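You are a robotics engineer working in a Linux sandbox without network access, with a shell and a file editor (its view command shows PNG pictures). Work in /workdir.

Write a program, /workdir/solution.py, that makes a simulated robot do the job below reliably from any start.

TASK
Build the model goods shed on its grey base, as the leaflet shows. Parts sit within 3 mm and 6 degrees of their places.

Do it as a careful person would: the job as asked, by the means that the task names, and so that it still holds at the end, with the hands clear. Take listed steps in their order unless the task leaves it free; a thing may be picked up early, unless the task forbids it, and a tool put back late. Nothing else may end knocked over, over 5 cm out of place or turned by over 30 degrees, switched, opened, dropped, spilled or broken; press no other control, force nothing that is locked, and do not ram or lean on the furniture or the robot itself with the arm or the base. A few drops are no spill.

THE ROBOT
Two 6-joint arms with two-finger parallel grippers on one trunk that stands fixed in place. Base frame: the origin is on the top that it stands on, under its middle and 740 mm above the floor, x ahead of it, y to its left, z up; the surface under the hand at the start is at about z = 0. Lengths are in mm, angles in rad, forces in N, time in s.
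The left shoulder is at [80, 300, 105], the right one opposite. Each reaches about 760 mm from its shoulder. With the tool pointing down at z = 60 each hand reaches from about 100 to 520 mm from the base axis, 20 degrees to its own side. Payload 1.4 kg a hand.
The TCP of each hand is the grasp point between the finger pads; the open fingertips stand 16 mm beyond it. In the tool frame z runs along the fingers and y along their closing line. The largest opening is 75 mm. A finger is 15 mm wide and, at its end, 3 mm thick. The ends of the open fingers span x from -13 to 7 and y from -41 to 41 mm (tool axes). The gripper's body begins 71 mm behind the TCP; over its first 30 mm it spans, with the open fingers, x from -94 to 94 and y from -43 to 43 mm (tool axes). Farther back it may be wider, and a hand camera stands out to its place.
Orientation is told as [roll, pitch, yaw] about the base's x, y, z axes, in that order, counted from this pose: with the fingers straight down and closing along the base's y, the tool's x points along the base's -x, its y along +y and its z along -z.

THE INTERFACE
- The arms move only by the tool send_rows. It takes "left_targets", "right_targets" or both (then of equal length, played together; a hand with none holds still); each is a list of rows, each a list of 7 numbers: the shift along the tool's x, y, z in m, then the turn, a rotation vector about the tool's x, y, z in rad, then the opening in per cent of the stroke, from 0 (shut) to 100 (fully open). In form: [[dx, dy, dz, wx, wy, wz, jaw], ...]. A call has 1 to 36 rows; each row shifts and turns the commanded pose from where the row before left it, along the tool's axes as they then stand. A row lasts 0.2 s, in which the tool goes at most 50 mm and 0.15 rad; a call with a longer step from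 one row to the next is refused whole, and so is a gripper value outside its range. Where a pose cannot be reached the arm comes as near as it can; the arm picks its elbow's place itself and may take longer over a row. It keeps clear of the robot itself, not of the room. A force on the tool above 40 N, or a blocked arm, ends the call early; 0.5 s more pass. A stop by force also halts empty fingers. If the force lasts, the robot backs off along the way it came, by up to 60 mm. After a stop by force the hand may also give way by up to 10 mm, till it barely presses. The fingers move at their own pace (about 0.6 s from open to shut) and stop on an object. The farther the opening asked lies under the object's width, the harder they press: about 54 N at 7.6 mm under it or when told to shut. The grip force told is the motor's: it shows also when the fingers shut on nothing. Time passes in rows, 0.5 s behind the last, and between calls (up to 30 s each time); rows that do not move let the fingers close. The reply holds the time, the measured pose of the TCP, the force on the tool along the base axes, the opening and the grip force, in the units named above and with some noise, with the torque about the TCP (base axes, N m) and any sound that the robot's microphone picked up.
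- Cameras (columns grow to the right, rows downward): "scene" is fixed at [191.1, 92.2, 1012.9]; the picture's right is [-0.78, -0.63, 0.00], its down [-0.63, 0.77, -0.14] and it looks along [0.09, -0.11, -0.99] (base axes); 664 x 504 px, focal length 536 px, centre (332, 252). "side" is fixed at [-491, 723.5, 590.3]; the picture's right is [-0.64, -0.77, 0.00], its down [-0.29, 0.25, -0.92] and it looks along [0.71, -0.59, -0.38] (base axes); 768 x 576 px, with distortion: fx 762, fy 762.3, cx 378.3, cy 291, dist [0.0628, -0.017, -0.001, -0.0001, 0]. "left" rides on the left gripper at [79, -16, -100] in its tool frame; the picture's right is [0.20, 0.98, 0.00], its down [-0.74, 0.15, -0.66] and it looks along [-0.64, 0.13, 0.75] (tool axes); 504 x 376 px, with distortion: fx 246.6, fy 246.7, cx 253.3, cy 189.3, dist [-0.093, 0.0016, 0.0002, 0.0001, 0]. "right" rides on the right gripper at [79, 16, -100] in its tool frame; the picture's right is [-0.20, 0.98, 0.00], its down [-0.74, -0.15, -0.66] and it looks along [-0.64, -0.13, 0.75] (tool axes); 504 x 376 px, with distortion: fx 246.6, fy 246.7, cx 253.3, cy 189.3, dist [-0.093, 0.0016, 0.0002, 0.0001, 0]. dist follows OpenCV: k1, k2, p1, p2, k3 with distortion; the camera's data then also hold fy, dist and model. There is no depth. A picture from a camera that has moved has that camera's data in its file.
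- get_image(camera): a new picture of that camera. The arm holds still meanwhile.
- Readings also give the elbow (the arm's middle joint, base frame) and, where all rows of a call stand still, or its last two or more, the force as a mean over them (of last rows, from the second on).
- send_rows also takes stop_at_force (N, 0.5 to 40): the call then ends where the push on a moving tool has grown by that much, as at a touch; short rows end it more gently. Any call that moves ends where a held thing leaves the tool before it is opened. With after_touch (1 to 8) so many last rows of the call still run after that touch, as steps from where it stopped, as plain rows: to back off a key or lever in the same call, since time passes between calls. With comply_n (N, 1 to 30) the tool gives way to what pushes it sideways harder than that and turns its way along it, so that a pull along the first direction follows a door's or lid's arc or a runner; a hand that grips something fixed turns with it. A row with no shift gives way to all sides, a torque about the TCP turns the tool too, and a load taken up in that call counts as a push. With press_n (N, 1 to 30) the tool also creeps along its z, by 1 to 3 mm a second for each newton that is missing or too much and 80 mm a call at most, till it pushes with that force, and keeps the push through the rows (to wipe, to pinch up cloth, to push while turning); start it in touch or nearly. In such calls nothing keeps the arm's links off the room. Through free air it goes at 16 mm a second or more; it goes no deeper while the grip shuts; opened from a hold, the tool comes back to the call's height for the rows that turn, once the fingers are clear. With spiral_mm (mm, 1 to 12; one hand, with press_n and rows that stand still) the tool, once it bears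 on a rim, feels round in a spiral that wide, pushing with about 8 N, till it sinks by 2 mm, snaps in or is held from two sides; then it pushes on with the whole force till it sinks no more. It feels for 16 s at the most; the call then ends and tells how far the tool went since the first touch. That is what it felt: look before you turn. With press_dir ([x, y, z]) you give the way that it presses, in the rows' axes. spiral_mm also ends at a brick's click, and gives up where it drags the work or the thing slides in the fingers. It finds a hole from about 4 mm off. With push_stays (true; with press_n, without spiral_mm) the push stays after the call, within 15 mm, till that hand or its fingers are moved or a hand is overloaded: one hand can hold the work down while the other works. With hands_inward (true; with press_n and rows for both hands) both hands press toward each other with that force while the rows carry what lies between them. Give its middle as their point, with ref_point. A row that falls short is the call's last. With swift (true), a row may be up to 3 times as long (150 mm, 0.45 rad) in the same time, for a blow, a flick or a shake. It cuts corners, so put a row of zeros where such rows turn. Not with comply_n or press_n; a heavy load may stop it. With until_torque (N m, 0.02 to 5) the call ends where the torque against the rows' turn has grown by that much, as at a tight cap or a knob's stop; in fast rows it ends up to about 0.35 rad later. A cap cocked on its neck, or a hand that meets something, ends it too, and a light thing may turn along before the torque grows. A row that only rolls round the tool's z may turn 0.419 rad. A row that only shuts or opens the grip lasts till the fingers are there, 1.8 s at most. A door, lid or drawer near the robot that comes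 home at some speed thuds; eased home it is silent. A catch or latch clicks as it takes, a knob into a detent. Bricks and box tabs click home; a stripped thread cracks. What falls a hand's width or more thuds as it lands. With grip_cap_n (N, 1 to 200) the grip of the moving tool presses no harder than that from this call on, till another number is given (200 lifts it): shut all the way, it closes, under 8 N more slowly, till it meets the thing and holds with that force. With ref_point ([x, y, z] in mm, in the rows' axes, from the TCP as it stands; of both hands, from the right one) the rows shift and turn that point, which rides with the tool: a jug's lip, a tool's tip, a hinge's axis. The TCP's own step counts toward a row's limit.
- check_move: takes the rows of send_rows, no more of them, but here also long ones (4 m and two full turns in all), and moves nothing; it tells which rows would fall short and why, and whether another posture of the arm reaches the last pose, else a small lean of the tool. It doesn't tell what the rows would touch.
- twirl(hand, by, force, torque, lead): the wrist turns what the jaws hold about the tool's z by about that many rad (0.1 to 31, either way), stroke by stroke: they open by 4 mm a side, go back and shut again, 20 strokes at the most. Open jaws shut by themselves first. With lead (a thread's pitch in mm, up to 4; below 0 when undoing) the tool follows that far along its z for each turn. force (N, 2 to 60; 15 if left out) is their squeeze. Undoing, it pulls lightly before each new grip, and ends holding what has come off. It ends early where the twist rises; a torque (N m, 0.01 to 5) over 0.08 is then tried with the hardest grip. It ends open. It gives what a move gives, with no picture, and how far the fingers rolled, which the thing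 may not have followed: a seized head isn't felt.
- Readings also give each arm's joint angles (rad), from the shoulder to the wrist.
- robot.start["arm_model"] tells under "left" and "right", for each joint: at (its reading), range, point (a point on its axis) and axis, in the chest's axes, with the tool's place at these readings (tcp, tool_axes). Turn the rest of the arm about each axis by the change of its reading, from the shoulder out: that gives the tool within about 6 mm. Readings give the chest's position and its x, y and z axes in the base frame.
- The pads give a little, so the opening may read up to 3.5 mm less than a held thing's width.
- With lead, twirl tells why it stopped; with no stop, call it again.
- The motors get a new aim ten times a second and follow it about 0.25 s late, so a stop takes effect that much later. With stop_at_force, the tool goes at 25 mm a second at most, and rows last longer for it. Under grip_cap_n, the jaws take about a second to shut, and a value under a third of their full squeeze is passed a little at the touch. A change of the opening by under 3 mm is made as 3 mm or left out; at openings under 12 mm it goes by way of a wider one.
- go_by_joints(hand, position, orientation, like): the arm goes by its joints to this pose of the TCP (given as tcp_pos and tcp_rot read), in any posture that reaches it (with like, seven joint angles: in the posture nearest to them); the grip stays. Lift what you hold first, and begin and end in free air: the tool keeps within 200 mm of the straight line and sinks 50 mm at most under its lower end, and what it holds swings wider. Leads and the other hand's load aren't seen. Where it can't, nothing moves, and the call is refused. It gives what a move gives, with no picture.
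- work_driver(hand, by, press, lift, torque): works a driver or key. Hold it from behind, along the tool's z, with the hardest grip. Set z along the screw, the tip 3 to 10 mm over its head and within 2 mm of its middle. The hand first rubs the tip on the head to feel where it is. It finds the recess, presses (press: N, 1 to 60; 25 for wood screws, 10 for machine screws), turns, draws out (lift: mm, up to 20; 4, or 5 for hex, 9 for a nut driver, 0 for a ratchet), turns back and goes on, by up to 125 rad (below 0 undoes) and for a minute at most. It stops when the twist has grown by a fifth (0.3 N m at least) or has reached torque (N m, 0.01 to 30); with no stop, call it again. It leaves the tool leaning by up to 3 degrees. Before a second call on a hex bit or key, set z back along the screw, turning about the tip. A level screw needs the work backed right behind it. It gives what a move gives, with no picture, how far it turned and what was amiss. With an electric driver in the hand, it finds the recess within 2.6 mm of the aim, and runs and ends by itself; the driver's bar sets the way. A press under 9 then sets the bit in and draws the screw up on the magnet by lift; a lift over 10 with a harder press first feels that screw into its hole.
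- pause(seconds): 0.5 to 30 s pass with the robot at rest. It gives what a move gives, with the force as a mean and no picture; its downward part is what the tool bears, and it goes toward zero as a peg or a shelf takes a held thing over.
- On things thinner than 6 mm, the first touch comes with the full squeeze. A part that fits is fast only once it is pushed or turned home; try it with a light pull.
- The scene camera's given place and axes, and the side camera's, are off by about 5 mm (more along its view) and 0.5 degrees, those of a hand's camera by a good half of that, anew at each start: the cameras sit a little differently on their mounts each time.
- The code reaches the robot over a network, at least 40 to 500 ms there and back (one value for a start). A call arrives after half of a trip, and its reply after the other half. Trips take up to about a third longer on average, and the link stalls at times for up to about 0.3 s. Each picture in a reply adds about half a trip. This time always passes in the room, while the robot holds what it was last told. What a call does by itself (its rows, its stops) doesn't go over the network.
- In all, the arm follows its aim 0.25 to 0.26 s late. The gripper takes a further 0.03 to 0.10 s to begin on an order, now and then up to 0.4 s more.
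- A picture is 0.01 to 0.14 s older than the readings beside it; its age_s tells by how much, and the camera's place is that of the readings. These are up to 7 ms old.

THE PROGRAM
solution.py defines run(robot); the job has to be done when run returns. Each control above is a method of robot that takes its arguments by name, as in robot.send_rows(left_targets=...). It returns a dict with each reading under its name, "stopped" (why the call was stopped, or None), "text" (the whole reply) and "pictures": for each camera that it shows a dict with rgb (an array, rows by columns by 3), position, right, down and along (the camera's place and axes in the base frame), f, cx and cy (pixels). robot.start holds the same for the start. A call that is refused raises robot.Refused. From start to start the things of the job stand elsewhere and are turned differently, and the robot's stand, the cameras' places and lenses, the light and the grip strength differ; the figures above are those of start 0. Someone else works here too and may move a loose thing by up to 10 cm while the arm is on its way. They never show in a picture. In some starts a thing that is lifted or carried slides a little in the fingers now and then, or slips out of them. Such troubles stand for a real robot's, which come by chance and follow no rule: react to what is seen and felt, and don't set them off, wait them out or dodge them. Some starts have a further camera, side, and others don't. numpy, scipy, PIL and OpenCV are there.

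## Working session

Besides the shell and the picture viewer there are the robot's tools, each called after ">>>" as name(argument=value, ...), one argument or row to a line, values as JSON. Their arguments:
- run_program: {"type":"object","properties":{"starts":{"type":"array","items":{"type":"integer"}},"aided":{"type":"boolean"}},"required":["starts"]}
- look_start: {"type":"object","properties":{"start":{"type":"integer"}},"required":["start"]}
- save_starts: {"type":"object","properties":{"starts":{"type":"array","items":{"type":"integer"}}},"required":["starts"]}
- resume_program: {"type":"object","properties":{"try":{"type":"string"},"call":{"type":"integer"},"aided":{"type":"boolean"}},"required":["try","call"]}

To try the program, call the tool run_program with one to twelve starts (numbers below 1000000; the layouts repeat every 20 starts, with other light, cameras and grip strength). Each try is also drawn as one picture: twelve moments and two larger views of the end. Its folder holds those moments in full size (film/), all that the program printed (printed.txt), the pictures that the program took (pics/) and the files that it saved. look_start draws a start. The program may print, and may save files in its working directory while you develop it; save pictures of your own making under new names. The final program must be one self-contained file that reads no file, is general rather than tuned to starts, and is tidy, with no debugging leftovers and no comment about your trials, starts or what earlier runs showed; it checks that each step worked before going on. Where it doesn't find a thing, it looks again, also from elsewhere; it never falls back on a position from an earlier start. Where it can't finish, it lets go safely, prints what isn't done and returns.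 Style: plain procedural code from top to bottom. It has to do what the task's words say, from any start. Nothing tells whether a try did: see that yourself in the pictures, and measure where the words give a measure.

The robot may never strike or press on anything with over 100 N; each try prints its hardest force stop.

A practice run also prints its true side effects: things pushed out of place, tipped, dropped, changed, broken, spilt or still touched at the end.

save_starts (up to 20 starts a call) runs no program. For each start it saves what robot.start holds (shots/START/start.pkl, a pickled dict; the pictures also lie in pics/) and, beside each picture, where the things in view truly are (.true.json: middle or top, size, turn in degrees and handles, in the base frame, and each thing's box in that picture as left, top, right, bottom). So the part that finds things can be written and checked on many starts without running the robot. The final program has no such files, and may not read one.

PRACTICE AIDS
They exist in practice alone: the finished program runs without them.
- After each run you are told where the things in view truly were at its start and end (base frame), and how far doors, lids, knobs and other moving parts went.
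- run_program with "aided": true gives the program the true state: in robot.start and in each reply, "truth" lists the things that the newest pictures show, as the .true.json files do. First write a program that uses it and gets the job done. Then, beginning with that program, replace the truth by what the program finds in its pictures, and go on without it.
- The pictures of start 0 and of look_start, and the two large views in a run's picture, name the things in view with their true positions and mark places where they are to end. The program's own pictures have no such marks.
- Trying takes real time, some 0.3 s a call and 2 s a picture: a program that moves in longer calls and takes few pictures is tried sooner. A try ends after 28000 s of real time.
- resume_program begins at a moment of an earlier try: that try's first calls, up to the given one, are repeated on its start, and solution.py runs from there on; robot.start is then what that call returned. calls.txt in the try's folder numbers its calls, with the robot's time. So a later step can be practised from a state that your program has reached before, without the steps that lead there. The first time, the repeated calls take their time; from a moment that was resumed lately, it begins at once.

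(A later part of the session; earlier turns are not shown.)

```bash
cd /workdir/dev/src; cat h_gone.py h_look.py
```

```text
# ---------------------------------------------------------------- finding a thing that has been moved or has fallen

CUBE_TURNS = pose(Rotation.create_group("O").as_matrix())
GRID = 2.0
FIRST_VIEWS = {}


def clue(view, name):
    """Adds to a picture how much better than the map each paint of a missing thing explains each spot of it, both
    sharply and broadly. What the fixed camera has shown from the start counts for less."""
    stride = 1 if view["camera"] == "scene camera" else 2
    (tones, miss, height), gain = compare(view, [other for other in things() if name not in lineage(other)], stride)
    miss, (sharp, broad) = cv2.erode(miss, np.ones((3, 3))), np.zeros((2, len(PAINTS), *miss.shape), np.float32)
    change = cv2.blur(mismatch(tones, tone(FIRST_VIEWS["scene"]["rgb"])), (3, 3)) if stride == 1 else np.ones_like(miss)
    for paint in np.unique(skin_of(name)[:, 6]).astype(int):
        better = miss - mismatch(tones, exposed(PAINT_COLOURS[paint, :, None, None], gain)).min(0)
        better = np.minimum(better, better * (0.3 + 2 * change))
        sharp[paint, 1:-1, 1:-1] = np.maximum(better, -0.5)[1:-1, 1:-1]
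        broad[paint, 1:-1, 1:-1] = cv2.GaussianBlur(np.maximum(better, -0.15), (0, 0), 1.5)[1:-1, 1:-1]
    return {**view, "pose": where(view["camera"]), "stride": stride, "sharp": sharp, "broad": broad, "height": height,
            "changed": cv2.dilate(np.clip(4 * change - 0.4, 0, 1), np.ones((15, 15)))}


def skin_of(name):
    """Points on a thing and all that is on it, in its own axes, with their normals and paints."""
    skins = [(where(other, name), frame["form"]["skin"]) for other, frame in FRAMES.items() if frame["form"] and name in lineage(other)]
    return np.concatenate([np.c_[apply(T, skin[:, :3]), skin[:, 3:6] @ T[:3, :3].T, skin[:, 6]] for T, skin in skins])


def squares_of(view, points):
    """The rows and columns at which a clue shows these points."""
    pixels = (project(view, apply(inverse(view["pose"]), points)) + 0.5) / view["stride"]
    return tuple(np.moveaxis(np.clip(pixels[..., ::-1], 0, np.array(view["height"].shape) - 1).astype(int), -1, 0))


def support_for(view, points, paints, manner):
    """How strongly a clue speaks for these paints at these points; 0 where they are hidden."""
    rows, columns = squares_of(view, points)
    return view[manner][paints, rows, columns] * (view["height"][rows, columns] < points[..., 2] + 3)


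def relief(name, area):
    """The points of a grid over this area, at the height of what stands there besides this thing."""
    grid = np.stack(np.meshgrid(*[np.arange(low, high, GRID) for low, high in area.T], indexing="ij"), -1)
    directions = np.c_[grid.reshape(-1, 2) / 1e5, np.full(grid.size // 2, -1.0)]
    depth = cast(at(z=1e5), directions, [other for other in scenery() if not {name, "leaflet"} & set(lineage(other))])[0]
    return np.dstack([grid, cv2.erode((1e5 - depth).reshape(grid.shape[:2]), np.ones((3, 3)))])


def likelihood(points, above, last, searched):
    """From 0 to 1: a thing is likeliest to be near where it was last, clear of the robot,
    where the view from above has changed, and not where it was sought in vain."""
    chance = (gaps(points[..., None, :], 0, FIXTURES["trunk"] + FIXTURES["columns"]) > 20) / (1 + (length(points[..., :2] - last[:2]) / 250) ** 2)
    chance *= 0.25 + 0.75 * above["changed"][squares_of(above, points)]
    for place in searched:
        chance *= 1 - 0.3 * np.exp(-(length(points[..., :2] - place[:2]) / 30) ** 2)
    return chance


def resting_poses(clues, name, area, last, searched):
    """The few poses, with scores and the best first, in which a thing lies in this area so that it explains the clues."""
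    ground, skin = relief(name, area), RANDOM.permutation(skin_of(name))[:300]
    middle, size = skin[:, :3].mean(0), length(np.ptp(skin[:, :3], axis=0))
    freedom = np.array([0, 0, 0, 1, 1, 0]) * (name in STEPS) + (1, 1, 1, 0, 0, 1)
    turns = CUBE_TURNS[(CUBE_TURNS[:, 2, 2] > 0.5) | (name in STEPS)]

    def lay(poses, count, manner):
        """Lets poses of the thing's middle down onto the ground, or a little into what stands there, and scores them by so many points."""
        points = apply(poses, skin[:count, :3] - middle)
        cells = np.clip((points[..., :2] - area[0]) / GRID + 0.5, 0, np.array(ground.shape[:2]) - 1).astype(int)
        lift = (ground[cells[..., 0], cells[..., 1], 2] - points[..., 2]).max(-1)
        lift = np.maximum(lift - np.clip(lift, 0, 0.2 * size), -points[..., 2].min(-1))
        points[..., 2] += lift[..., None]
        poses[..., 2, 3] += lift
        normals, total = skin[:count, 3:6] @ np.swapaxes(poses[..., :3, :3], -1, -2), 0
        for view in clues:
            facing = np.maximum((normals * unit(view["pose"][:3, 3] - points)).sum(-1), 0)
            total += 4 * (facing * support_for(view, points, skin[:count, 6].astype(int), manner)).mean(-1)
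        return total * likelihood(poses[..., :3, 3], clues[0], last, searched)

    def shaken(poses, width):
        steps = RANDOM.normal(0, width, (len(poses), 6)) * RANDOM.random((len(poses), 1)) * (RANDOM.random((len(poses), 6)) < 0.6) * freedom
        return pose(Rotation.from_rotvec(steps[:, 3:] / 2).as_matrix() @ poses[:, :3, :3], poses[:, :3, 3] + steps[:, :3] * size / 8)

    def climb(poses, widths, count, manner):
        for width in widths:
            tries = shaken(np.repeat(poses, 24, axis=0), width).reshape(-1, 24, 4, 4)
            tries[:, 0] = poses
            scores = lay(tries, count, manner)
            poses = tries[np.arange(len(tries)), scores.argmax(1)]
        order = np.argsort(-scores.max(1))
        return poses[order], scores.max(1)[order]

    spots = ground.reshape(-1, 3) + np.outer((0.05, 0.17, 0.3, 0.42), (0, 0, size))[:, None]
    heat = sum(support_for(view, spots, np.unique(skin[:, 6]).astype(int)[:, None, None], "broad").max(0) for view in clues)
    heat = np.array([cv2.GaussianBlur(level.reshape(ground.shape[:2]), (0, 0), size / 12 / GRID).ravel() for level in np.maximum(heat, 1e-3)])
    heat = (heat * likelihood(spots, clues[0], last, searched)).ravel() ** 4
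    spots = RANDOM.choice(spots.reshape(-1, 3), 10000, p=heat / heat.sum())
    poses = shaken(at(*spots.T, RANDOM.uniform(-np.pi, np.pi, len(spots))) @ RANDOM.choice(turns, len(spots)), 1.2)
    poses, _ = climb(poses[np.argsort(-lay(poses, 80, "broad"))[:60]], (1, 1, 1, 0.7, 0.7, 0.7, 0.5, 0.5), 120, "broad")
    poses, scores = climb(np.concatenate([poses[:12], poses[0] @ turns]), np.repeat((0.7, 0.5, 0.35, 0.2, 0.1), 3), 300, "sharp")
    found = []
    for score, T in zip(scores, poses @ at(*-middle)):
        if all(differ(name, T, other) for _, other in found):
            found.append((score, T))
    return found[:4]


def touch_down(name):
    """Takes in that a loose thing that is mapped about on the table stands on it, and on a face unless something props it."""
    T, corners = where(name), FRAMES[name]["form"]["outline"]
    middle, tilt = apply(T, skin_of(name)[:, :3]).mean(0), np.zeros(3)
    spokes = apply(T, corners) - middle
    if middle[2] + spokes[:, 2].min() > 4:
        return
    for width in (0.1, 0.06, 0.03, 0.01, 0.003):
        tries = tilt + RANDOM.uniform(-width, width, (60, 3)) * (2, 2, 0)
        tilt = tries[(Rotation.from_rotvec(tries).as_matrix()[:, 2] @ spokes.T).min(1).argmax()]
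    flat = spokes @ rotation(tilt).T
    if gaps(flat + (*middle[:2], -flat[:, 2].min()), 0, hulls_of(set(scenery()) - {"mat", *family(name)})) > -2:
        learn(T[:2, :3] @ rates(name)[3:], tilt[:2], np.eye(2) * (0.5 * DEG) ** 2)
    T = where(name)
    lowest = corners[apply(T, corners)[:, 2].argmin()]
    learn(np.r_[T[2, :3], np.cross(lowest, T[2, :3])][None] @ rates(name), 0.4 - apply(T, [lowest])[:, 2], 0.2)


# ---------------------------------------------------------------- looking

# How far each loose thing must be turned each way to show all its looks, in degrees.
YAW_SPANS = {"base": 180, "roof": 180, "beam": 90, "chimney": 45, "barrel": 0, "vent": 90, "pot": 0, "mat": 5, "leaflet": 10}
TWINS = {"base": 180, "roof": 180, "vent": 90}  # turned by this, they look much the same from afar
ROUGHLY, TUMBLED, UNSETTLED = spread(6, 6, 0.3, 0.05, 0.05, 4), spread(2.5, 2.5, 2.5, 5, 5, 5), spread(2, 1, 2, 1.5, 1.5, 1)
CREEP, SLID = spread(0.15, 0.02, 0.3, 0.05, 0.2, 0.05), spread(0.5, 0, 0.5, 0, 3.5, 0)
# How a part may have moved in the fingers: down by so many mm, and tipped toward its heavier end by so many degrees.
SLIDES = [(down, 0) for down in (0, -4, 3, 7, 11, 15)] + list(itertools.product((2, 9), (8, 16, 25, 35)))


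def picture(robot, camera):
    return make_view(camera + " camera", robot.get_image(camera=camera)["pictures"][camera])


def share_of(shown, names):
    """The share of the edges of these things that a fit has found; 0 if hardly any are in view."""
    counts, shares = np.array([shown.get(name, (0, 0)) for name in names], float).reshape(-1, 2).T
    return counts @ shares / counts.sum() if counts.sum() >= 14 else 0.0


def confirm(view, names):
    """Fits these things to the picture and keeps the fit if their edges show. Things that
    spoil it are left out and count as unsure from then on. Returns the things that show."""
    before = remember()
    shown = fit(view, names) if names else {}
    missed = [name for name, (count, share) in shown.items() if count >= 40 and share < 0.2]
    rest = [name for name in names if name not in missed]
    if missed and share_of(shown, rest) > 0.4:
        recall(before)
        shown = fit(view, rest)
    if share_of(shown, rest) <= 0.4:
        recall(before)
        return []
    for name in missed:
        FRAMES[name]["sure"] = False
    return [name for name in rest if share_of(shown, [name]) > 0.4]


def spot(view, name, cov, enough):
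    """Seeks a thing, with all that is on it, round its mapped pose and that of its twin. True if enough of its edges show."""
    before, results = remember(), []
    for twin in {0, TWINS.get(name, 0)}:
        FRAMES[name]["T"] = FRAMES[name]["T"] @ turn("z", twin * DEG)
        loosen(name, cov)
        fit(view, family(name))
        results.append((share_of(fit(view, family(name)), family(name)), remember()))
        recall(before)
    share, best = max(results, key=first)
    say("  share", name, round(share, 2))
    if share > enough:
        recall(best)
        for other in family(name):
            FRAMES[other]["sure"] = True
    return share > enough


def check_grip(view, hand, room):
    """Fits the held part where it has been in the fingers or, if that is clearly better and
    shows in the picture, where it may have slid to, with this much room below it."""
    held, grip, before = ARMS[hand]["held"], hand + " grip", remember()
    down, results = np.r_[-where(grip)[2, :3] * (1, 0, 1), 0, 0, 0], [(0.3, before)]

    def outline(seen_from):
        return apply(where(held, seen_from), FRAMES[held]["form"]["outline"])

    unmoved, lever = project(view, outline(view["camera"])), np.cross(outline(grip).mean(0) - (0, 0, 8), down[:3])[1]
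    for slid, tipped in SLIDES:
        if slid > room + 2 or tipped and (abs(lever) < 10 or max(map(first, results[:7])) > 0.5):
            continue
        FRAMES[grip]["T"] = FRAMES[grip]["T"] @ nudge(slid * down) @ at(z=8) @ turn("y", np.sign(lever) * tipped * DEG) @ at(z=-8)
        loosen(grip, SLID + 6 * np.outer(down, down) if slid else CREEP)
        fit(view, [held])
        if not slid:
            results.append((agreement(view, held), remember()))
        else:
            shows = length(project(view, outline(view["camera"])) - unmoved).mean() > 2.2
            results.append((shows * agreement(view, held) - max(0.05, 0.22 * (1 - results[1][0])), remember()))
        recall(before)
    recall(max(results, key=first)[1])
    say("  NOTE slid" if max(results, key=first)[0] > max(results[1][0], 0.3) else "  grip shares", np.array([r[0] for r in results[1:]]), six(offset(before[1][grip]["T"], FRAMES[grip]["T"])))


def look(robot, hand, name=None, may_hide=False, room=20.0):
    """Takes a picture and corrects the map by it. True unless it fails to show this thing where it is mapped."""
    view, held = picture(robot, hand), ARMS[hand]["held"]
    if held:
        check_grip(view, hand, room)
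    shown = confirm(view, [other for other in scenery() if FRAMES[other]["sure"]])
    if not name or FRAMES[name]["sure"] and set(shown) & set(family(name)):
        return True
    if may_hide and len(expected_edges(view, family(name))["index"]) < 40:
        return True
    FRAMES[name]["sure"] = False
    if FRAMES[name]["parent"] or held or lean_of(where(name)) > 4 * DEG:
        return spot(view, name, 0.05 * ROUGHLY if FRAMES[name]["parent"] or held else 0.2 * TUMBLED, 0.45)
    return spot(view, name, ROUGHLY, 0.65)


def viewpoint(points, names, earlier):
    """A hand and joint angles from which its camera has these points, and many edges of these things,
    in view, from another side than in these earlier camera poses."""
    middle, size = points.mean(0), length(np.ptp(points, axis=0))
    count, best = 600, []
    for hand in HANDS:
        tilt, aside = RANDOM.normal(-5, 15, count) * DEG, RANDOM.normal(0, 8, count) * DEG
        farther = 1 + 0.8 * RANDOM.random(count) ** 2
        T = turn("z", RANDOM.uniform(-np.pi, np.pi, count)) @ turn("x", aside) @ turn("y", tilt) @ DOWN
        sight = unit(RANDOM.normal((0, -0.33, 1), (0.12, 0.06, 0), (count, 3))) * ((150 + 0.35 * size) * farther)[:, None]
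        T[:, :3, 3] = middle - apply(T @ FRAMES[hand + " camera"]["T"], sight[:, None])[:, 0]
        q = joints_at(hand, T)
        usable = np.flatnonzero(room_in_joints(hand, q) > 0.05)
        if not len(usable):
            continue
        margin = 15 + 2 * min(doubt(hand)[2], 12)
        usable = usable[clearance(hand, q[usable], [STROKE], obstacles(hand), load_of(hand)) > margin]
        cost = 3 * farther + np.abs(tilt) + np.abs(aside) + 0.15 * length(np.nan_to_num(q) - ARMS[hand]["q"])
        for C in earlier:
            sides = unit((T @ FRAMES[hand + " camera"]["T"])[:, :3, 3] - middle)
            cost += 3 * np.exp(-np.square(length(sides - unit(C[:3, 3] - middle)) / 0.7))
        for k in usable[np.argsort(cost[usable])[:12]]:
            put("lookout", T[k] @ FRAMES[hand + " camera"]["T"], np.zeros((6, 6)))
            edges = np.bincount(expected_edges({**FIRST_VIEWS[hand], "camera": "lookout"}, names)["index"], minlength=len(names))
            best.append((cost[k] - 3 * np.log(edges + 5).mean(), hand, q[k]))
    return min(best, key=first)[1:] if best else None


def face(robot, name, earlier, margin=0.0, besides=()):
    """Brings a hand's camera before a thing, with this margin round it and these other things in view. Returns the hand, or None."""
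    points = apply(where(name), FRAMES[name]["form"]["outline"])
    chosen = viewpoint(np.concatenate([points - (margin, margin, 0), points + (margin, margin, 0)]), [*family(name), *besides], earlier)
    if chosen:
        ARMS[chosen[0]]["jaw"] = STROKE
    return chosen[0] if chosen and travel(robot, *chosen) else None


def inspect(robot, name):
    """Looks at a thing from near by, and if need be from elsewhere. True if it is where it is mapped."""
    earlier = []
    for _ in range(2):
        hand = face(robot, name, earlier)
        if hand and look(robot, hand, name):
            return True
        earlier += [where(hand + " camera")] if hand else []
    return False


def gauge(robot, name, support):
    """Measures anew, from two sides or more, how a part sits on its support."""
    loosen(name, UNSETTLED)
    earlier = []
    for count in range(5):
        hand = face(robot, name, earlier, 10, [support])
        if hand and look(robot, hand, name, may_hide=True):
            earlier.append(where(hand + " camera"))
        say("  gauged", name, hand, hand and where(hand + " camera", "base")[:3, 3].round(), six(offset(nearest_seat(name), where(name, support))), doubt(name, support)[:3])
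        if len(earlier) > 1 and (doubt(name, support)[:3] < 0.25 + 0.12 * count).all():
            break


def seek(view, name, area, shunned=(1e4, 1e4)):
    """Maps an upright thing where the fixed camera's picture shows it best, away from the shunned spot. True if it shows."""
    put(name, at(*area.mean(0)), ROUGHLY, None, FORMS[kind_of(name)])
    found = [T for score, T in candidates(view, name, YAW_SPANS[name] * DEG, area) if score > 0 and length(T[:2, 3] - shunned) > 15]
    if found:
        FRAMES[name]["T"] = found[0]
        confirm(view, [name])
        loosen(name, ROUGHLY)
    FRAMES[name]["absent"] = not found
    return bool(found)


def round_the_mat():
    return np.clip(where("mat")[:2, 3] + [(-500, -400), (300, 400)], *WORK_AREA)


def fixed_view(robot, heading):
    for hand in HANDS:
        park(robot, hand, heading)
    return picture(robot, "scene")


def overview(robot, ahead=None):
    """The fixed camera's picture with the arms parked. What they hide is filled in from a picture with the arms ahead."""
    ahead, view = ahead or fixed_view(robot, 0.0), fixed_view(robot, 2.3)
    hidden = np.zeros(view["rgb"].shape[:2], np.uint8)
    for hand, arm in ARMS.items():
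        centres, radii = arm_balls(hand, arm["q"], hand_balls(hand, [STROKE]))
        seen = apply(inverse(where(view["camera"])), centres)
        for pixel, radius in zip(project(view, seen), (radii + 15) * view["focal"][0] / seen[:, 2]):
            cv2.circle(hidden, pixel.astype(int).tolist(), int(radius), 1, -1)
    return {**view, "rgb": np.where(hidden[..., None], ahead["rgb"], view["rgb"])}


def look_alikes(name):
    """The ways to turn a part over so that it fills about the same box, one of each that looks different."""
    low, high, found = FRAMES[name]["form"]["low"], FRAMES[name]["form"]["high"], []
    for T in CUBE_TURNS[np.argsort(-CUBE_TURNS[:, 2, 2], kind="stable")] if name in STEPS else [np.eye(4)]:
        if np.abs(np.abs(T[:3, :3]) @ (high - low) - (high - low)).max() < 3 and all(differ(name, T, other) for other in found):
            found.append(T)
    return at(*(low + high) / 2) @ np.array(found) @ at(*-(low + high) / 2)


def judge(views, name, poses):
    """Fits a thing to these pictures from each of these poses, and then from the best fit turned over in each way.
    Keeps the best of those, if it shows well in two of the pictures. In doubt, upright is likelier."""
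    before = remember()

    def trial(T, cov):
        put(name, T, cov if name in STEPS else ROUGHLY)
        touch_down(name)
        shares, T = [share_of(fit(view, family(name)), family(name)) for view in 2 * views][len(views):], where(name)
        say("  judged", T[:3, 3], T[:3, 2], np.array(shares), np.array([agreement(view, name) for view in views]), np.array([resemblance(view, name) for view in views]), where(name)[:3, 3], where(name)[:3, 2])
        worth = np.mean([agreement(view, name) + 3 * resemblance(view, name) for view in views]) + 0.6 * T[2, 2]
        result = worth if sorted(shares)[-2] > 0.55 else -9, T, remember()
        recall(before)
        return result

    best = max((trial(T, TUMBLED) for T in poses), key=first)
    if best[0] > -9:
        recall(max([best, *(trial(T, 0.2 * TUMBLED) for T in best[1] @ look_alikes(name))], key=first)[2])
        FRAMES[name]["sure"] = True
    return best[0] > -9


def locate(robot, name):
    """Makes sure where a thing is. If it is not where it is mapped, looks again and again, from
    other sides, at the place where the pictures so far make it likeliest to be."""
    absent = FRAMES[name]["absent"]
    if not absent and inspect(robot, name):
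        return True
    last, area, views, searched = where(name), round_the_mat(), [], []
    for other in family(name):
        FRAMES[other]["sure"] &= name not in STEPS
    view = overview(robot)
    if name in LOOSE and not absent and seek(view, name, area, last[:2, 3]) and inspect(robot, name):
        return True
    put(name, last, TUMBLED)
    FRAMES[name]["absent"] = True
    clues = [clue(view, name)]
    for count in range(12):
        found = resting_poses(clues, name, area, last[:3, 3], searched)
        say("  found", name, [(round(float(score), 2), T[:3, 3].round(), T[:3, 2]) for score, T in found])
        FRAMES[name].update(T=found[0][1], absent=False)
        if len(views) > 1 and judge(views[-3:], name, [T for score, T in found if score > 0.6 * found[0][0]] + [last]):
            return True
        if views:
            searched.append(apply(where(name), skin_of(name)[:, :3]).mean(0))
        if found[0][0] < 0.1:
            FRAMES[name]["T"] = at(*np.clip(last[:2, 3] + RANDOM.normal(0, 25 * count, 2), *area))
        hand = face(robot, name, [view["pose"] for view in clues[1:]], 0 if views and found[0][0] > 0.5 else 50)
        FRAMES[name]["absent"] = True
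        if hand:
            view = picture(robot, hand)
            confirm(view, [other for other in scenery() if FRAMES[other]["sure"]])
            clues.append(clue(view, name))
            views.append({**view, "camera": f"lookout {len(views) % 3}"})
            put(views[-1]["camera"], np.eye(4), np.zeros((6, 6)), view["camera"])
            hang(views[-1]["camera"], None)
    FRAMES[name].update(T=last, absent=absent)
    return False


def enter_kit():
    """The mat with the two racks on it, and the parts that stand in those."""
    put("mat", np.eye(4), ROUGHLY, None, FORMS["mat"])
    for rack, place in (("post rack", at(-98, -225)), ("wall rack", at(-53, 225))):
        put(rack, place, spread(2, 2, 0.3, 0.05, 0.05, 0.7), "mat", FORMS[rack])
    for name, (rack, place) in RACKED.items():
        put(name, place, spread(0.4, 0.4, 0.1, 0.3, 0.2, 0.6), rack, FORMS[kind_of(name)])


def beside_the_mat(aside=0.0):
    """Hulls for other people's work on either side of the mat: low things, tall things and leaflets.
    They leave room for a part that lies so far to the left of the mat's middle."""
    parts = [(360, block(340, 800, (0, 35), "lead")), (405, block(340, 800, (0, 110), "lead")),
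             (450, plate([(155, 0), (310, 270), (410, 0)], 800, "lead"))]
    return [moved_hull(part["planes"], where("mat") @ at(y=side * (max(gap, side * aside + 30) + 400))) for gap, part in parts for side in (-1, 1)]


def survey(robot):
    """Maps the work area from the fixed camera; returns whether the kit is there."""
    pictures = robot.start["pictures"]
    enter_arms(robot.start)
    enter_fixtures()
    put("scene camera", camera_pose(pictures["scene"]), np.zeros((6, 6)))
    FIXTURES["unknown"] = [box((150, 900), (-900, 900), (0, 100), "lead")["planes"]]
    for hand in HANDS:
        FIRST_VIEWS[hand] = make_view(hand + " camera", pictures[hand])
        confirm(FIRST_VIEWS[hand], [f"{hand} finger {side}" for side in FINGERS])
        set_aim(robot, hand)
    view = FIRST_VIEWS["scene"] = overview(robot, make_view("scene camera", pictures["scene"]))
    enter_kit()
    if not seek(view, "mat", WORK_AREA + [(200, 300), (-200, -300)]):
        return False
    seek(view, "leaflet", where("mat")[:2, 3] + [(60, -150), (220, 150)])
    FIXTURES["unknown"] = beside_the_mat()
    for name in LOOSE:
        seek(view, name, round_the_mat())
    return True
```

```bash
cd /workdir/dev/src; cat i_grasp.py j_build.py k_run.py
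```

```text
# ---------------------------------------------------------------- choosing a grasp

# Where the pads may press each kind of part: the point, the turn that takes the part's y axis to
# their closing line, the part's width there, and how far beyond the TCP that point may lie.
ON_Y, ON_X, ON_MINUS_Y = turn("z", np.array([0, 90, 180]) * DEG)
PANEL_EDGES = [((0, 0, z), ON_X, 58.8, (12, 15, 18)) for z in (30, 45)]
PANEL_HOLDS = [((x, 0, z), ON_Y, 5.5, (0, 8)) for x in (-8, 0, 8) for z in (44, 48, 53)] + PANEL_EDGES
GABLE_HOLDS = ([((x, 0, z), ON_Y, 5.5, (0,)) for x in (-8, 0, 8) for z in (42, 54, 66)]
               + [((0, 0, z), ON_X, 70.8, (12, 15, 18)) for z in (35, 55)])
HOLDS = {
    "post": [((0, 0, 57), ON_Y, 16, (0, 9, 12)), ((0, 0, 45), ON_Y, 16, (9, 12))],
    "plain": PANEL_HOLDS, "window": PANEL_HOLDS, "gable": GABLE_HOLDS, "partition": GABLE_HOLDS,
    "door": [((x, 0, z), ON_Y, width, depths) for x in (-8, 0, 8) for z, width, depths in ((45, 11.4, (0, 8)), (55, 5.5, (9,)))] + PANEL_EDGES,
    "beam": [((x, 0, 7.5), way, width, (9.5, 11.5, 13.5)) for x in (-68, -42, -32, -24, -17, 17, 24, 32, 42, 68)
             for way, width in ((ON_Y, 10), (turn("x", 90 * DEG), 15))],
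    "roof": [((50, 0, 46), ON_MINUS_Y, 27.8, (5, 8)), ((-47, 0, 46), ON_Y, 21.8, (6.5, 9)),
             *[((x, 0, 46), ON_MINUS_Y if x > 0 else ON_Y, 12, (9, 11)) for x in (-25, -10, 10, 25)],
             *[((x, 46 * side, 8.6), turn("x", 55 * side * DEG) @ way, 4, (8,))
               for x in (-35, 0, 35) for side in (-1, 1) for way in (ON_Y, ON_MINUS_Y)]],
    "chimney": [((0, 0, 36), ON_Y, 21.8, (-8, 0, 7, 10))],
    "vent": [((0, 0, 23), way, width, (0, 4, 9, 12)) for way, width in ((ON_Y, 17), (ON_X, 24.8))],
    "barrel": [((x, 0, 22), ON_Y, 21.4, (0, 5, 9)) for x in (-2.5, 0, 2.5)],
    "pot": [((0, 0, 19), ON_Y, 13.3, (3, 6, 9)), ((0, 0, 14), ON_Y, 13.3, (11, 13))],
}
# A fallen part is laid down flat for a new grasp, but these two are let go leaning by so many degrees, so far
# above the table, and then tip upright.
TIPS = {"beam": (27, 9), "roof": (40, 3)}
HALF_IN = 36.0  # a wall that the hand cannot bring right down is let go this high in its grooves
PAD = np.array([(x, 0, z) for x in np.linspace(-4, 7, 6) for z in np.linspace(-12, 13, 18)])
LEANS = at(z=8) @ turn("x", np.array([0, -12, 12]) * DEG) @ at(z=-8)  # a loose part follows pads that close leaning by this
JAW_ROOM = 15.0  # by how much the fingers open wider than the part
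SETBACKS = {hand: [] for hand in HANDS}  # poses of each hand in which it has failed to take or set a part


def grasps(name):
    """The poses of the TCP on a part in which a hand touches it with the pads alone, the part's
    width at each, and how firm each is: the more of the pads it covers, the firmer."""
    found, form = [], FRAMES[name]["form"]
    tilts = turn("y", np.arange(-180, 180, 10) * DEG) @ DOWN
    for point, way, width, depths in HOLDS[kind_of(name)]:
        balls = np.concatenate([hand_balls(hand, [width + 2]) for hand in HANDS])
        for depth in depths:
            poses = at(*point) @ way @ tilts @ at(z=-depth)
            poses = poses[gaps(apply(poses, balls[:, :3]), balls[:, 3], form["pieces"]) > 0]
            covered = (gaps(apply(poses, PAD)[:, :, None], 0, form["hulls"]) < 0).mean(1) ** 0.5
            found += [(T, width, share * (1 - length(point[:2]) / 300)) for T, share in zip(poses, covered)]
    poses, widths, firmness = map(np.array, zip(*found))
    return poses, widths, firmness / firmness.max()


def headroom(name, T, grasp):
    """How far the hand must rise from this grasp to be clear above the part in pose T."""
    top = apply(T, FRAMES[name]["form"]["outline"])[..., 2].max(-1)
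    return top + 28 - (T @ grasp)[..., 2, 3]


def ease(hand, name, T, poses, widths, entry=None):
    """From 0 to 1, for each turn of the part that looks the same and each grasp: how well the hand
    takes the part from pose T or, given the depth of its seat, sets it there."""
    poses = symmetries(name)[:, None] @ poses
    worth, tools, hulls = np.zeros(poses.shape[:2]), T @ poses, obstacles(hand, [name])
    middle = apply(T, FRAMES[name]["form"]["outline"]).mean(0) + (0, 0, (entry or 0) + 5)
    downward = (tools[..., 2, 2] < 0.05) & (np.abs(tools[..., 2, 0]) < 0.92) & (np.abs(tools[..., 2, 1]) < (2 if name in TIPS else 0.45))
    for width in np.unique(widths):
        some = np.nonzero(downward & (widths == width))
        heights = (np.full(len(some[0]), entry + 10) if entry else headroom(name, T, poses[some]))[:, None] * (0, 0.2, 0.5, 1)
        q = joints_at(hand, at(z=heights, yaw=0 * heights) @ tools[some][:, None])
        openings = width, min(width + JAW_ROOM, STROKE)
        clear = np.interp(room_in_joints(hand, q).min(-1), (0.01, 0.02, 0.05, 0.1), (0, 0.45, 0.7, 1))
        clear[clear > 0] *= np.interp(clearance(hand, q[clear > 0, 0], openings, hulls[:1]), (-2.5, -1, 1, 5), (0, 0.4, 0.75, 1))
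        clear[clear > 0] *= np.interp(clearance(hand, q[clear > 0], openings, hulls[1:]).min(1), (-7, -1, 1, 3, 8), (0, 0.03, 0.3, 0.65, 1))
        upright = np.exp(-(np.arcsin(-tools[some][:, 2, 0]) - 5 * DEG) ** 2)
        sight = np.linspace((tools[some] @ FRAMES[hand + " camera"]["T"])[:, :3, 3], middle, 14, axis=1)[:, :-2]
        seen = np.interp(gaps(sight, 0, hulls), (-3, 3), (0.65, 1)) if entry else 1
        worth[some] = clear * upright * seen
    for failed in SETBACKS[hand]:
        unlike = np.square((tools - failed)[..., :3, :] / (0.6, 0.6, 0.6, 40)).sum((-1, -2))
        worth *= 1 - 0.7 * np.exp(-unlike)
    return worth


def spare_places(name):
    """Places (support, pose on it, depth) where a part can be put down for a new grasp: free places
    in its rack, and free spots on the table, where it stands up or, if it has fallen over, lies."""
    form, hulls = FRAMES[name]["form"], obstacles(None, family(name))[1:]
    places = [(rack, place, 10) for other, (rack, place) in RACKED.items()
              if name in RACKED and rack == RACKED[name][0] and (other == name or FRAMES[other]["parent"] == "base")
              and FRAMES[other]["form"]["high"][0] >= form["high"][0]]
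    filling = np.concatenate([form["outline"], (form["outline"] + form["outline"].mean(0)) / 2])
    for lean, height in [(0, 0)] + [TIPS.get(name, (90, 0))] * int(lean_of(where(name)) > 30 * DEG):
        spots = RANDOM.uniform(*np.clip(where("mat")[:2, 3] + [(-200, -310), (250, 310)], (150, -900), (500, 900)), (3000, 2))
        poses = at(*spots.T, yaw=RANDOM.uniform(-np.pi, np.pi, len(spots))) @ turn("x", RANDOM.choice((-lean, lean), len(spots)) * DEG)
        poses[:, 2, 3] = height - apply(poses[0], form["outline"])[:, 2].min()
        free, count = gaps(apply(poses, filling), 0, hulls), 40 if lean else 5 + 50 // len(symmetries(name))
        ample = 25 if steadiness(name, (None, poses[0])) == 1 else 70
        places += [(None, poses[k], 8 if height else 4) for k in np.argsort(-np.minimum(free, ample), kind="stable")[:count] if free[k] > 8]
    return places


def pose_of(place):
    return where(place[0]) @ place[1] if place[0] else place[1]


def steadiness(name, place):
    """Less than 1 where a wall would stand free on its edge, from where it mostly falls flat."""
    return 0.03 if name in RACK_SLOTS and not place[0] and lean_of(place[1]) < 45 * DEG else 1.0


def plan_move(name, goal):
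    """The best next move of a part toward its goal: the hand, the grasp, the lean in which to take it, the part's width
    there and the place to bring it to, which is a spare one if no grasp serves both for taking it and for the goal."""
    poses, widths, firmness = grasps(name)

    def eases(T, entry=None, lean=LEANS[0]):
        return np.array([ease(hand, name, T, poses @ lean, widths, entry) for hand in HANDS])

    def link(start, end):
        """How well each hand and grasp serves for a move, given its ease at either end."""
        return start.max(1) * end.max(1) * firmness

    def through(start, stop):
        """The worth of the whole way to the goal by a stop."""
        return link(start, stop["in"]).max() * stop["share"] * stop["onward"]

    takes = [eases(where(name))]
    if takes[0].max() < 0.4 and not FRAMES[name]["parent"]:
        takes += [0.6 * (widths < 30) * eases(where(name), None, lean) for lean in LEANS[1:]]
    ends = [(goal, 1.0)] + [((goal[0], at(z=HALF_IN) @ goal[1], goal[2] - HALF_IN), 0.5)] * (name in RACK_SLOTS)
    ends = [{"place": place, "in": eases(pose_of(place), place[2]), "share": share, "onward": 1.0} for place, share in ends]
    here, stops = np.max(takes, 0), list(ends)
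    wanted = 0.22 * (here * firmness).max() * (ends[0]["in"] * firmness).max()
    for place in [] if any(through(here, end) >= wanted for end in ends) else spare_places(name):
        out = eases(pose_of(place))
        stops.append({"place": place, "in": eases(pose_of(place), place[2]), "out": out,
                      "share": 0.5 * steadiness(name, place), "onward": max(through(out, end) for end in ends)})
        if through(here, stops[-1]) > 1.4 * wanted:
            break
    for stop in stops[len(ends):]:
        stop["onward"] = max(through(stop["out"], other) for other in stops)
    stop = max(stops, key=lambda stop: through(here, stop))
    side, k = np.unravel_index(link(here, stop["in"]).argmax(), (len(HANDS), len(poses)))
    lean, way = np.unravel_index(np.array(takes)[:, side, :, k].argmax(), (len(takes), here.shape[1]))
    before, after = symmetries(name)[[way, stop["in"][side, :, k].argmax()]]
    support, T, entry = stop["place"]
    move = list(HANDS)[side], before @ poses[k], LEANS[lean], widths[k], (support, T @ after @ inverse(before), entry)
    say("STEP", name, move[0], round(through(here, stop), 2), "tilt", round(np.arcsin(-(where(name) @ move[1])[2, 0]) / DEG), "lean", lean, move[1][:3, 3], move[3], round(firmness[k], 2), move[4][0], move[4][1][:3, 3], round(lean_of(T) / DEG))
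    return move if through(here, stop) > 0 else None


def access(name, T):
    """From 0 to 1: how well the better hand takes a part from this pose."""
    poses, widths, _ = grasps(name)
    return max(ease(hand, name, T, poses, widths).max() for hand in HANDS)


def plan_drag(name):
    """For a loose part that is hard to get at: a hand, its pose with the shut fingertips on the part's middle,
    and the shift along the table that frees the part. None if no shift helps."""
    T, hulls, now = where(name), obstacles(None, family(name))[1:], access(name, where(name))
    if now > 0.25 or FRAMES[name]["parent"]:
        return None
    outline, middle = apply(T, FRAMES[name]["form"]["outline"]), apply(T, skin_of(name)[:, :3]).mean(0)
    top = 1e3 - cast(at(*middle[:2], 1e3), np.array([(0, 0, -1.0)]), [name])[0][0]
    shifts = apply(turn("z", np.arange(24) * 15 * DEG), [(way, 0, 0) for way in range(0, 121, 10)])
    free = gaps(outline + shifts[:, :, None], 0, hulls)
    passable = np.cumprod(free > min(free[0, 0], 2) - 1.5, 1) > 0
    tools = at(*middle[:2], top, RANDOM.uniform(-np.pi, np.pi, 150)) @ turn("y", RANDOM.normal(0, 15, 150) * DEG) @ DOWN @ at(z=-14)
    plans = [(2 * now + 0.02, None)]
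    for way, far in np.argwhere(passable & (np.arange(13) % 4 == 0)):
        shift = shifts[way, far]
        stations = pose(np.tile(np.eye(3), (4, 1, 1)), [(0, 0, 30), (0, 0, 0), shift / 2, shift])
        gain = far and access(name, stations[3] @ T) * np.interp(free[way, far], (-5, 15), (0.6, 1)) * (1 - far / 60)
        for hand in HANDS if gain > max(map(first, plans)) else ():
            q = joints_at(hand, stations @ tools[:, None])
            room = clearance(hand, np.nan_to_num(q), [0], obstacles(hand, [name])[1:]).min(1)
            fits = np.interp(room, (-3, 2, 12), (0, 0.6, 1)) * np.clip(room_in_joints(hand, q).min(1) / 0.08, 0, 1) * np.exp(-4 * tools[:, 2, 0] ** 2)
            plans.append((gain * fits.max(), (hand, tools[fits.argmax()], shift)))
    say("DRAG", name, round(now, 2), round(max(plans, key=first)[0], 2), max(plans, key=first)[1] and max(plans, key=first)[1][::2])
    return max(plans, key=first)[1]


def spare_place(hand, name):
    """The best place to put down the part that this hand holds."""
    grasp, width = where(hand, name)[None], np.array([ARMS[hand]["width"]])
    worths = [(worth * steadiness(name, place), (place[0], place[1] @ turned, place[2])) for place in spare_places(name)
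              for worth, turned in zip(ease(hand, name, pose_of(place), grasp, width, place[2])[:, 0], symmetries(name))]
    return max(worths, key=first)[1]


# ---------------------------------------------------------------- taking and setting parts

GRIP_FORCE = 50.0
CLOSING = spread(0.2, 3.0, 0.2, 3.0, 0.2, 3.0)
BUMPED = spread(0.5, 0.5, 0.02, 0.01, 0.01, 0.3)
DRAGGED = spread(1.2, 0.3, 0.1, 0.05, 0.05, 0.2)
PRESSED = spread(1.0, 1.0, 1.5, 0.4, 0.4, 0.2)
RELEASED = spread(0.7, 0.7, 1.0, 1.2, 1.2, 1.2)
# How far off a part may be along its x and y and still enter its seat, if it is not a wall.
PLAY = {"post": (0.5, 0.5), "beam": (9.0, 1.0), "roof": (9.0, 3.0), "chimney": (0.7, 0.7), "vent": (0.6, 0.5),
        "barrel": (0.6, 0.6), "pot": (0.9, 0.9)}
SLIDING = ("beam", "roof")  # nothing centres these along the shed
# Ways into a seat, as the height over the rim, the shift and the lean in degrees. A wall dips one
# corner into its groove and is pushed over to that side, so that the other corner clears its post.
STRAIGHT = [(height, 0, 0) for height in (5, 4, 1.5, -1, -4, -6.5, -9)]
CORNER_FIRST = [(5, -1.5, 6), (3, -1.5, 6), (1, -1.5, 6), (-2, -1.5, 6), (-4.5, -1.5, 6), (-4.5, -1.5, 6), (-4.5, 1, 6),
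                (-4.5, 1, 6), (-7.5, 1, 5.5), (-10, 0.6, 3), (-12, 0, 0)]


def holds(hand):
    return ARMS[hand]["held"] is not None


def rise(robot, hand, height):
    """Lifts the hand straight up by this much, or as far as the joints and the things above it allow."""
    path = line(hand, where(hand), at(z=height) @ where(hand), 9.0)
    free = clearance(hand, np.nan_to_num([ARMS[hand]["q"], *path]), [ARMS[hand]["opening"]], obstacles(hand))
    usable = (room_in_joints(hand, path) > -0.01) & (free[1:] > min(free[0], 2) - 2.5)
    if not usable.all(): say("  rise cut", round(height), int(np.cumprod(usable).sum()), len(usable), free.min().round(1))
    return follow(robot, hand, path[np.cumprod(usable).astype(bool)], free=False)


def relax(robot, hand):
    """Takes the push off the arm without moving it."""
    arm = ARMS[hand]
    arm["side"] = np.zeros(6)
    send_aims(robot, hand, [arm["read"] + arm["bias"]], 1)


def approach(robot, hand, name, grasp, height, within):
    """Brings the open hand to this height over its grasp, looking and correcting till it is about that near.
    Where that takes long, it lifts the fingertips off whatever they may drag on."""
    for patience in (1.0, 1.2, 1.7, 2.3, 3.0):
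        goal = at(z=height) @ where(name) @ grasp
        say("  approach", round(height), six(offset(where(hand), goal)), six(doubt(name, hand)))
        if length(goal[:3, 3] - where(hand)[:3, 3]) < within * patience:
            return True
        if patience > 1.5 and not height:
            go_straight(robot, hand, at(z=4) @ goal)
        moved = go_straight(robot, hand, goal)
        if not (look(robot, hand, name if height else None) and moved) or where(hand)[2, 3] > goal[2, 3] + 12:
            break
    return False


def take(robot, hand, name, grasp, lean, width):
    """Picks a part up. True if the hand holds it."""
    arm, grip, reach = ARMS[hand], hand + " grip", grasp @ lean
    lift = headroom(name, where(name), reach)
    arm.update(jaw=width + JAW_ROOM, width=width)
    if not (travel(robot, hand, joints_at(hand, at(z=lift) @ where(name) @ reach)) and look(robot, hand, name)
            and approach(robot, hand, name, reach, lift, 3.5)):
        return False
    lying, tight = lean_of(where(name)) > 45 * DEG, width + JAW_ROOM > STROKE
    near = (not tight or approach(robot, hand, name, reach, 10, 1.2)) and approach(robot, hand, name, reach, 0, 1.5)
    if near:
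        if lying:
            go_straight(robot, hand, at(z=-2.5) @ where(name) @ reach, free=False)
        relax(robot, hand)
        set_jaws(robot, hand, 0, grip_cap_n=GRIP_FORCE)
        send_aims(robot, hand, [], 4)
    say("  opening", arm["opening"], width)
    if not (near and width - 4 < arm["opening"] < width + 2):
        set_jaws(robot, hand, width + JAW_ROOM)
        rise(robot, hand, lift)
        FRAMES[name]["sure"] = False
        return False
    if FRAMES[name]["parent"]:
        loosen(FRAMES[name]["parent"], BUMPED)
    put(grip, grasp, np.zeros((6, 6)), name)
    hang(grip, hand)
    put(name, inverse(grasp), np.zeros((6, 6)), grip)
    loosen(grip, CLOSING)
    settle(grip, np.eye(4), (30, 0.15, 30, 0.3, 30, 0.4), hand)
    say("  grip", six(offset(np.eye(4), FRAMES[grip]["T"])), six(doubt(grip, hand)))
    arm["held"] = name
    rise(robot, hand, max(30, 100 - where(name)[2, 3]))
    return holds(hand)


def insert(robot, hand, name, support, seat, entry):
    """Brings the held part down into its seat; where it meets the rim, lifts it and aims where
    the seat is likeliest to be after all. True if it has gone in."""
    form, slides = FRAMES[name]["form"], support and name in SLIDING

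    def corner(side):
        return at(side * form["high"][0])

    def poses(path, side, aside=(0, 0)):
        """The part's poses along a path of its lower corner on this side."""
        heights, shifts, leans = np.array(path, float).T
        part = corner(side) @ at(side * shifts + aside[0], aside[1], yaw=0 * shifts) @ turn("y", side * leans * DEG) @ corner(-side)
        return at(z=np.maximum(entry + heights, -4), yaw=0 * heights) @ pose_of((support, seat)) @ part

    def joints(*way):
        return joints_at(hand, poses(*way) @ where(hand, name))

    def height():
        return (apply(where(name), form["outline"]) - apply(pose_of((support, seat)), form["outline"]))[:, 2].max()

    def watch():
        seen = holds(hand) and look(robot, hand, support, may_hide=True, room=max(height(), 0))
        say("  seen", seen, six(offset(seat, where(name, support))), round(height(), 1), doubt(name, support)[:3], "grip", six(offset(np.eye(4), FRAMES[hand + " grip"]["T"])))
        return seen

    def lower(path):
        """Returns how high the part has stopped, by the readings or the picture, whichever says higher; None if unseen."""
        follow(robot, hand, path, free=False)
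        say("  lowered, by readings", six(offset(seat, where(name, support))), round(height(), 1), aim, side, "missed", missed)
        felt = height()
        loosen(hand, PRESSED)
        for thing in lineage(support):
            loosen(thing, DRAGGED if thing in SLIDING else BUMPED)
        seen = watch()
        loosen(hand, PRESSED)
        return max(felt, height()) if seen else None

    near = 1 if where(hand + " camera", name)[0, 3] > 0 else -1
    sides = (near, -near, 0) if support and name in RACK_SLOTS else (0,)
    side = max(sides, key=lambda side: min(room_in_joints(hand, joints(CORNER_FIRST, side)).min(), 0.02))
    path = CORNER_FIRST if side else STRAIGHT
    asides = np.array(list(itertools.product((0, -12, 12), repeat=2)))
    hovers = np.array([joints([(gap, *path[0][1:]) for gap in (30, 20, 10)], side, aside) for aside in asides])
    free = clearance(hand, np.nan_to_num(hovers), [ARMS[hand]["width"]], obstacles(hand), load_of(hand))
    worth = 1000 * np.minimum(room_in_joints(hand, hovers), 0.02) + np.minimum(free, 18) - 0.3 * length(asides)[:, None]
    if not (travel(robot, hand, hovers.reshape(-1, 6)[worth.argmax()]) and watch()):
        return False
    entered, play = max(entry / 2, entry - 4.5), PLAY.get(kind_of(name), (1.3, 2.0) if side else (0.6, 2.0))
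    aims = np.array(list(itertools.product(np.linspace(-2.5, 2.5, 21), repeat=2)))
    hits = np.exp(-np.square((aims[:, None] - aims) / np.hypot(play, 0.5)).sum(2))
    chances, drift = (1 + np.square(aims / 0.9).sum(1)) ** -2, np.zeros(2)
    for attempt in range(10):
        aim = aims[(hits @ chances).argmax()] - drift
        follow(robot, hand, np.linspace(ARMS[hand]["q"], joints(path, side, aim)[0], 5)[1:])
        if not watch() or attempt and height() > entry + 15:
            say("NOTE unseen or blocked", name, attempt + 1)
            return False
        follow(robot, hand, joints(path, side, aim)[1:3], free=False)
        missed = 0.7 * offset(poses(path, side, aim)[2] @ corner(side), where(name) @ corner(side))[:2]
        stop = lower(joints(path, side, aim)[3:]) if holds(hand) else None
        for _ in range(2):
            if stop is not None and 3 < stop < entered:
                heights = np.linspace(height() - entry, -4 - entry, int(abs(height()) / 6) + 2)[1:]
                stop = lower(joints([(z, 0, 0) for z in heights], 0, aim))
        if stop is None:
            say("NOTE unseen", name, attempt + 1)
            return False
        if slides:
            missed[0] = offset(seat, where(name, support))[0] - aim[0]
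        low_enough = np.clip(3.5 + 0.3 * attempt, entry / 4, entry / 2) if support else 12
        if stop < low_enough and not (slides and abs(aim[0] + missed[0]) > 0.9 + 0.2 * attempt):
            say("TAPS", name, attempt + 1)
            return True
        drift = np.clip(drift + 0.5 * (missed - drift), -2.5, 2.5)
        chances *= 1 - 0.8 * (stop > entered) * np.exp(-np.square((aims - aim - missed) / play).sum(1))
        loosen(hand + " grip", 2 * CREEP)
        rise(robot, hand, entry + 12 - height())
    return False


def let_go(robot, hand, support):
    """Opens the fingers, lets the part sink onto this support, lifts the hand off it and looks at it.
    A finger that lies under the part is drawn out first."""
    arm = ARMS[hand]
    name = arm["held"]
    relax(robot, hand)
    hang(name, support)
    fall = max(where(name, support)[2, 3] - STEPS[name][1][2, 3] - 2, 0) * (support == STEPS[name][0])
    FRAMES[name]["T"] = at(z=-0.9 * fall) @ FRAMES[name]["T"]
    loosen(name, RELEASED + spread(0.04 * fall, 0.04 * fall, 0.3 * fall, 0, 0, 0) if support else 0.5 * TUMBLED)
    if not support:
        touch_down(name)
    arm["held"] = None
    set_jaws(robot, hand, arm["width"] + JAW_ROOM)
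    if abs(where(hand)[2, 1]) > 0.5:
        go_straight(robot, hand, where(hand) @ at(z=-40), free=False)
    rise(robot, hand, headroom(name, where(name), where(hand, name)))
    look(robot, hand, name)


def deliver(robot, hand, place):
    """Sets the held part into this place and lets it go; where that fails, lifts it clear again."""
    name = ARMS[hand]["held"]
    if insert(robot, hand, name, *place):
        let_go(robot, hand, place[0])
    elif holds(hand):
        SETBACKS[hand].append(pose_of(place) @ where(hand, name))
        rise(robot, hand, max(place[2] + 10 + pose_of(place)[2, 3] - where(name)[2, 3], 5))


def set_aside(robot, hand):
    """Puts down what the hand holds, in a spare place or else on whatever is below it."""
    for _ in range(4):
        if holds(hand):
            say("NOTE aside", ARMS[hand]["held"])
            deliver(robot, hand, spare_place(hand, ARMS[hand]["held"]))
    if holds(hand):
        path = line(hand, where(hand), at(z=-300) @ where(hand), 3.0)
        free = clearance(hand, path, [ARMS[hand]["width"]], obstacles(hand), load_of(hand)) > 0
        follow(robot, hand, path[np.cumprod(free).astype(bool)], free=False)
        let_go(robot, hand, None)


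def drag(robot, name, hand, tool, shift):
    """Presses the shut fingertips lightly on a part and draws it along the table."""
    touch, ARMS[hand]["jaw"] = inverse(where(name)) @ tool, 0
    if travel(robot, hand, joints_at(hand, at(z=30) @ tool)) and look(robot, hand, name) and approach(robot, hand, name, touch, 30, 3.5):
        pressed = at(z=-8) @ where(name) @ touch
        go_straight(robot, hand, pressed, free=False)
        say("  pressed", six(offset(where(hand), pressed)))
        go_straight(robot, hand, at(*shift) @ pressed, 5.0, free=False)
        say("  dragged", six(offset(where(hand), at(*shift) @ pressed)))
        rise(robot, hand, 40)
        put(name, at(*shift) @ where(name), TUMBLED)


def move_part(robot, name, goal):
    """Makes one move of a part toward its goal. One that does not go in is put down for a new grasp."""
    FIXTURES["unknown"] = beside_the_mat(where(name, "mat")[1, 3])
    freeing = plan_drag(name)
    if freeing:
        return drag(robot, name, *freeing)
    move = plan_move(name, goal)
    if not move:
        FRAMES[name]["sure"] = False
        return
    hand, grasp, lean, width, place = move
    tool = where(name) @ grasp @ lean
    if take(robot, hand, name, grasp, lean, width):
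        deliver(robot, hand, place)
        set_aside(robot, hand)
    else:
        SETBACKS[hand].append(tool)


# ---------------------------------------------------------------- the job

# The leaflet's steps: each part with what it sits on, its seat there, and how far above the seat it enters.
STEPS = {
    **{f"post {number}": ("base", at(x, y, 5), 13) for number, (x, y) in enumerate(SOCKETS, 1)},
    "partition": ("base", at(-10, 0, DECK, np.pi / 2), 61.5),
    "gable 1": ("base", at(-78, 0, DECK, np.pi / 2), 61.5),
    "gable 2": ("base", at(58, 0, DECK, np.pi / 2), 61.5),
    "plain": ("base", at(-44, 40, DECK), 61.5),
    "window 1": ("base", at(24, 40, DECK), 61.5),
    "door": ("base", at(-44, -40, DECK), 61.5),
    "window 2": ("base", at(24, -40, DECK), 61.5),
    "beam": ("base", at(-10, 0, 98), 12),
    "roof": ("base", at(-10, 0, 75), 12),
    "chimney": ("roof", at(50, 0, 43.2), 9),
    "vent": ("roof", at(-47, 0, 43.2), 9),
    "barrel": ("base", at(85, -36, 12.2), 5.8),
    "pot": ("chimney", at(0, 0, 36), 5.7),
}


def nearest_seat(name):
    support, seat, _ = STEPS[name]
    return min(seat @ symmetries(name), key=lambda T: length(offset(T, where(name, support))[3:]))


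def seated(name, slack=2.1):
    """Whether the part has been seen in its seat; one that can slide there may be off along the shed by this slack."""
    miss = offset(nearest_seat(name), where(name, STEPS[name][0]))
    return (FRAMES[name]["sure"] and name in things() and abs(miss[0]) < (slack if name in SLIDING else 3.2) and abs(miss[1]) < 3.2
            and -5 < miss[2] < 3.2 and length(miss[3:5]) < 5.5 * DEG and (abs(miss[5]) < 5.5 * DEG or len(symmetries(name)) > 4))


def build_step(robot, name):
    """Sets one part, in several moves if need be. True if it has been seen in its seat."""
    support, slack = STEPS[name][0], 2.1
    for moves in range(24):
        if not all(FRAMES[thing]["sure"] or locate(robot, thing) for thing in (support, name)):
            break
        if name not in RACKED and FRAMES[name]["parent"] == support:
            gauge(robot, name, support)
        say("  seated?", name, FRAMES[name]["sure"], six(offset(nearest_seat(name), where(name, support))), six(doubt(name, support)))
        if seated(name, slack):
            hang(name, support)
            along, about = 5 if name in SLIDING else 0.5, 1.5 if len(symmetries(name)) < 5 else 30
            settle(name, nearest_seat(name), (along, 0.5, 0.4, 0.4, 0.4, about), support)
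            return True
        if FRAMES[name]["sure"]:
            move_part(robot, name, STEPS[name])
            slack = min(1.3 + 0.2 * moves, 2.1)
    return False


def undone():
    """The parts that do not show in their seats, in the leaflet's order, apart from those that the roof covers."""
    names = list(STEPS)
    return [name for name in names[names.index("roof") if FRAMES["roof"]["parent"] else 0:] if not seated(name)]


def build(robot):
    """Takes up the first step that is undone till none is, and then checks that the roof has not slid meanwhile."""
    for _ in range(3 * len(STEPS)):
        name = (undone() + ["roof"])[0]
        checkpoint(robot, name)
        if not build_step(robot, name) or name == "roof" and not undone():
            return


def run(robot):
    if not survey(robot):
        print("Not done: the kit is not to be seen.")
        return
    try:
        for name in ("post rack", "wall rack", *LOOSE):
            locate(robot, name)
        build(robot)
    except robot.Refused as refusal:
        print("The robot refused a move:", refusal)
    for hand in HANDS:
        set_aside(robot, hand)
        park(robot, hand)
    print("Not done: " + ", ".join(undone()) if undone() else "The shed is built.")
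```

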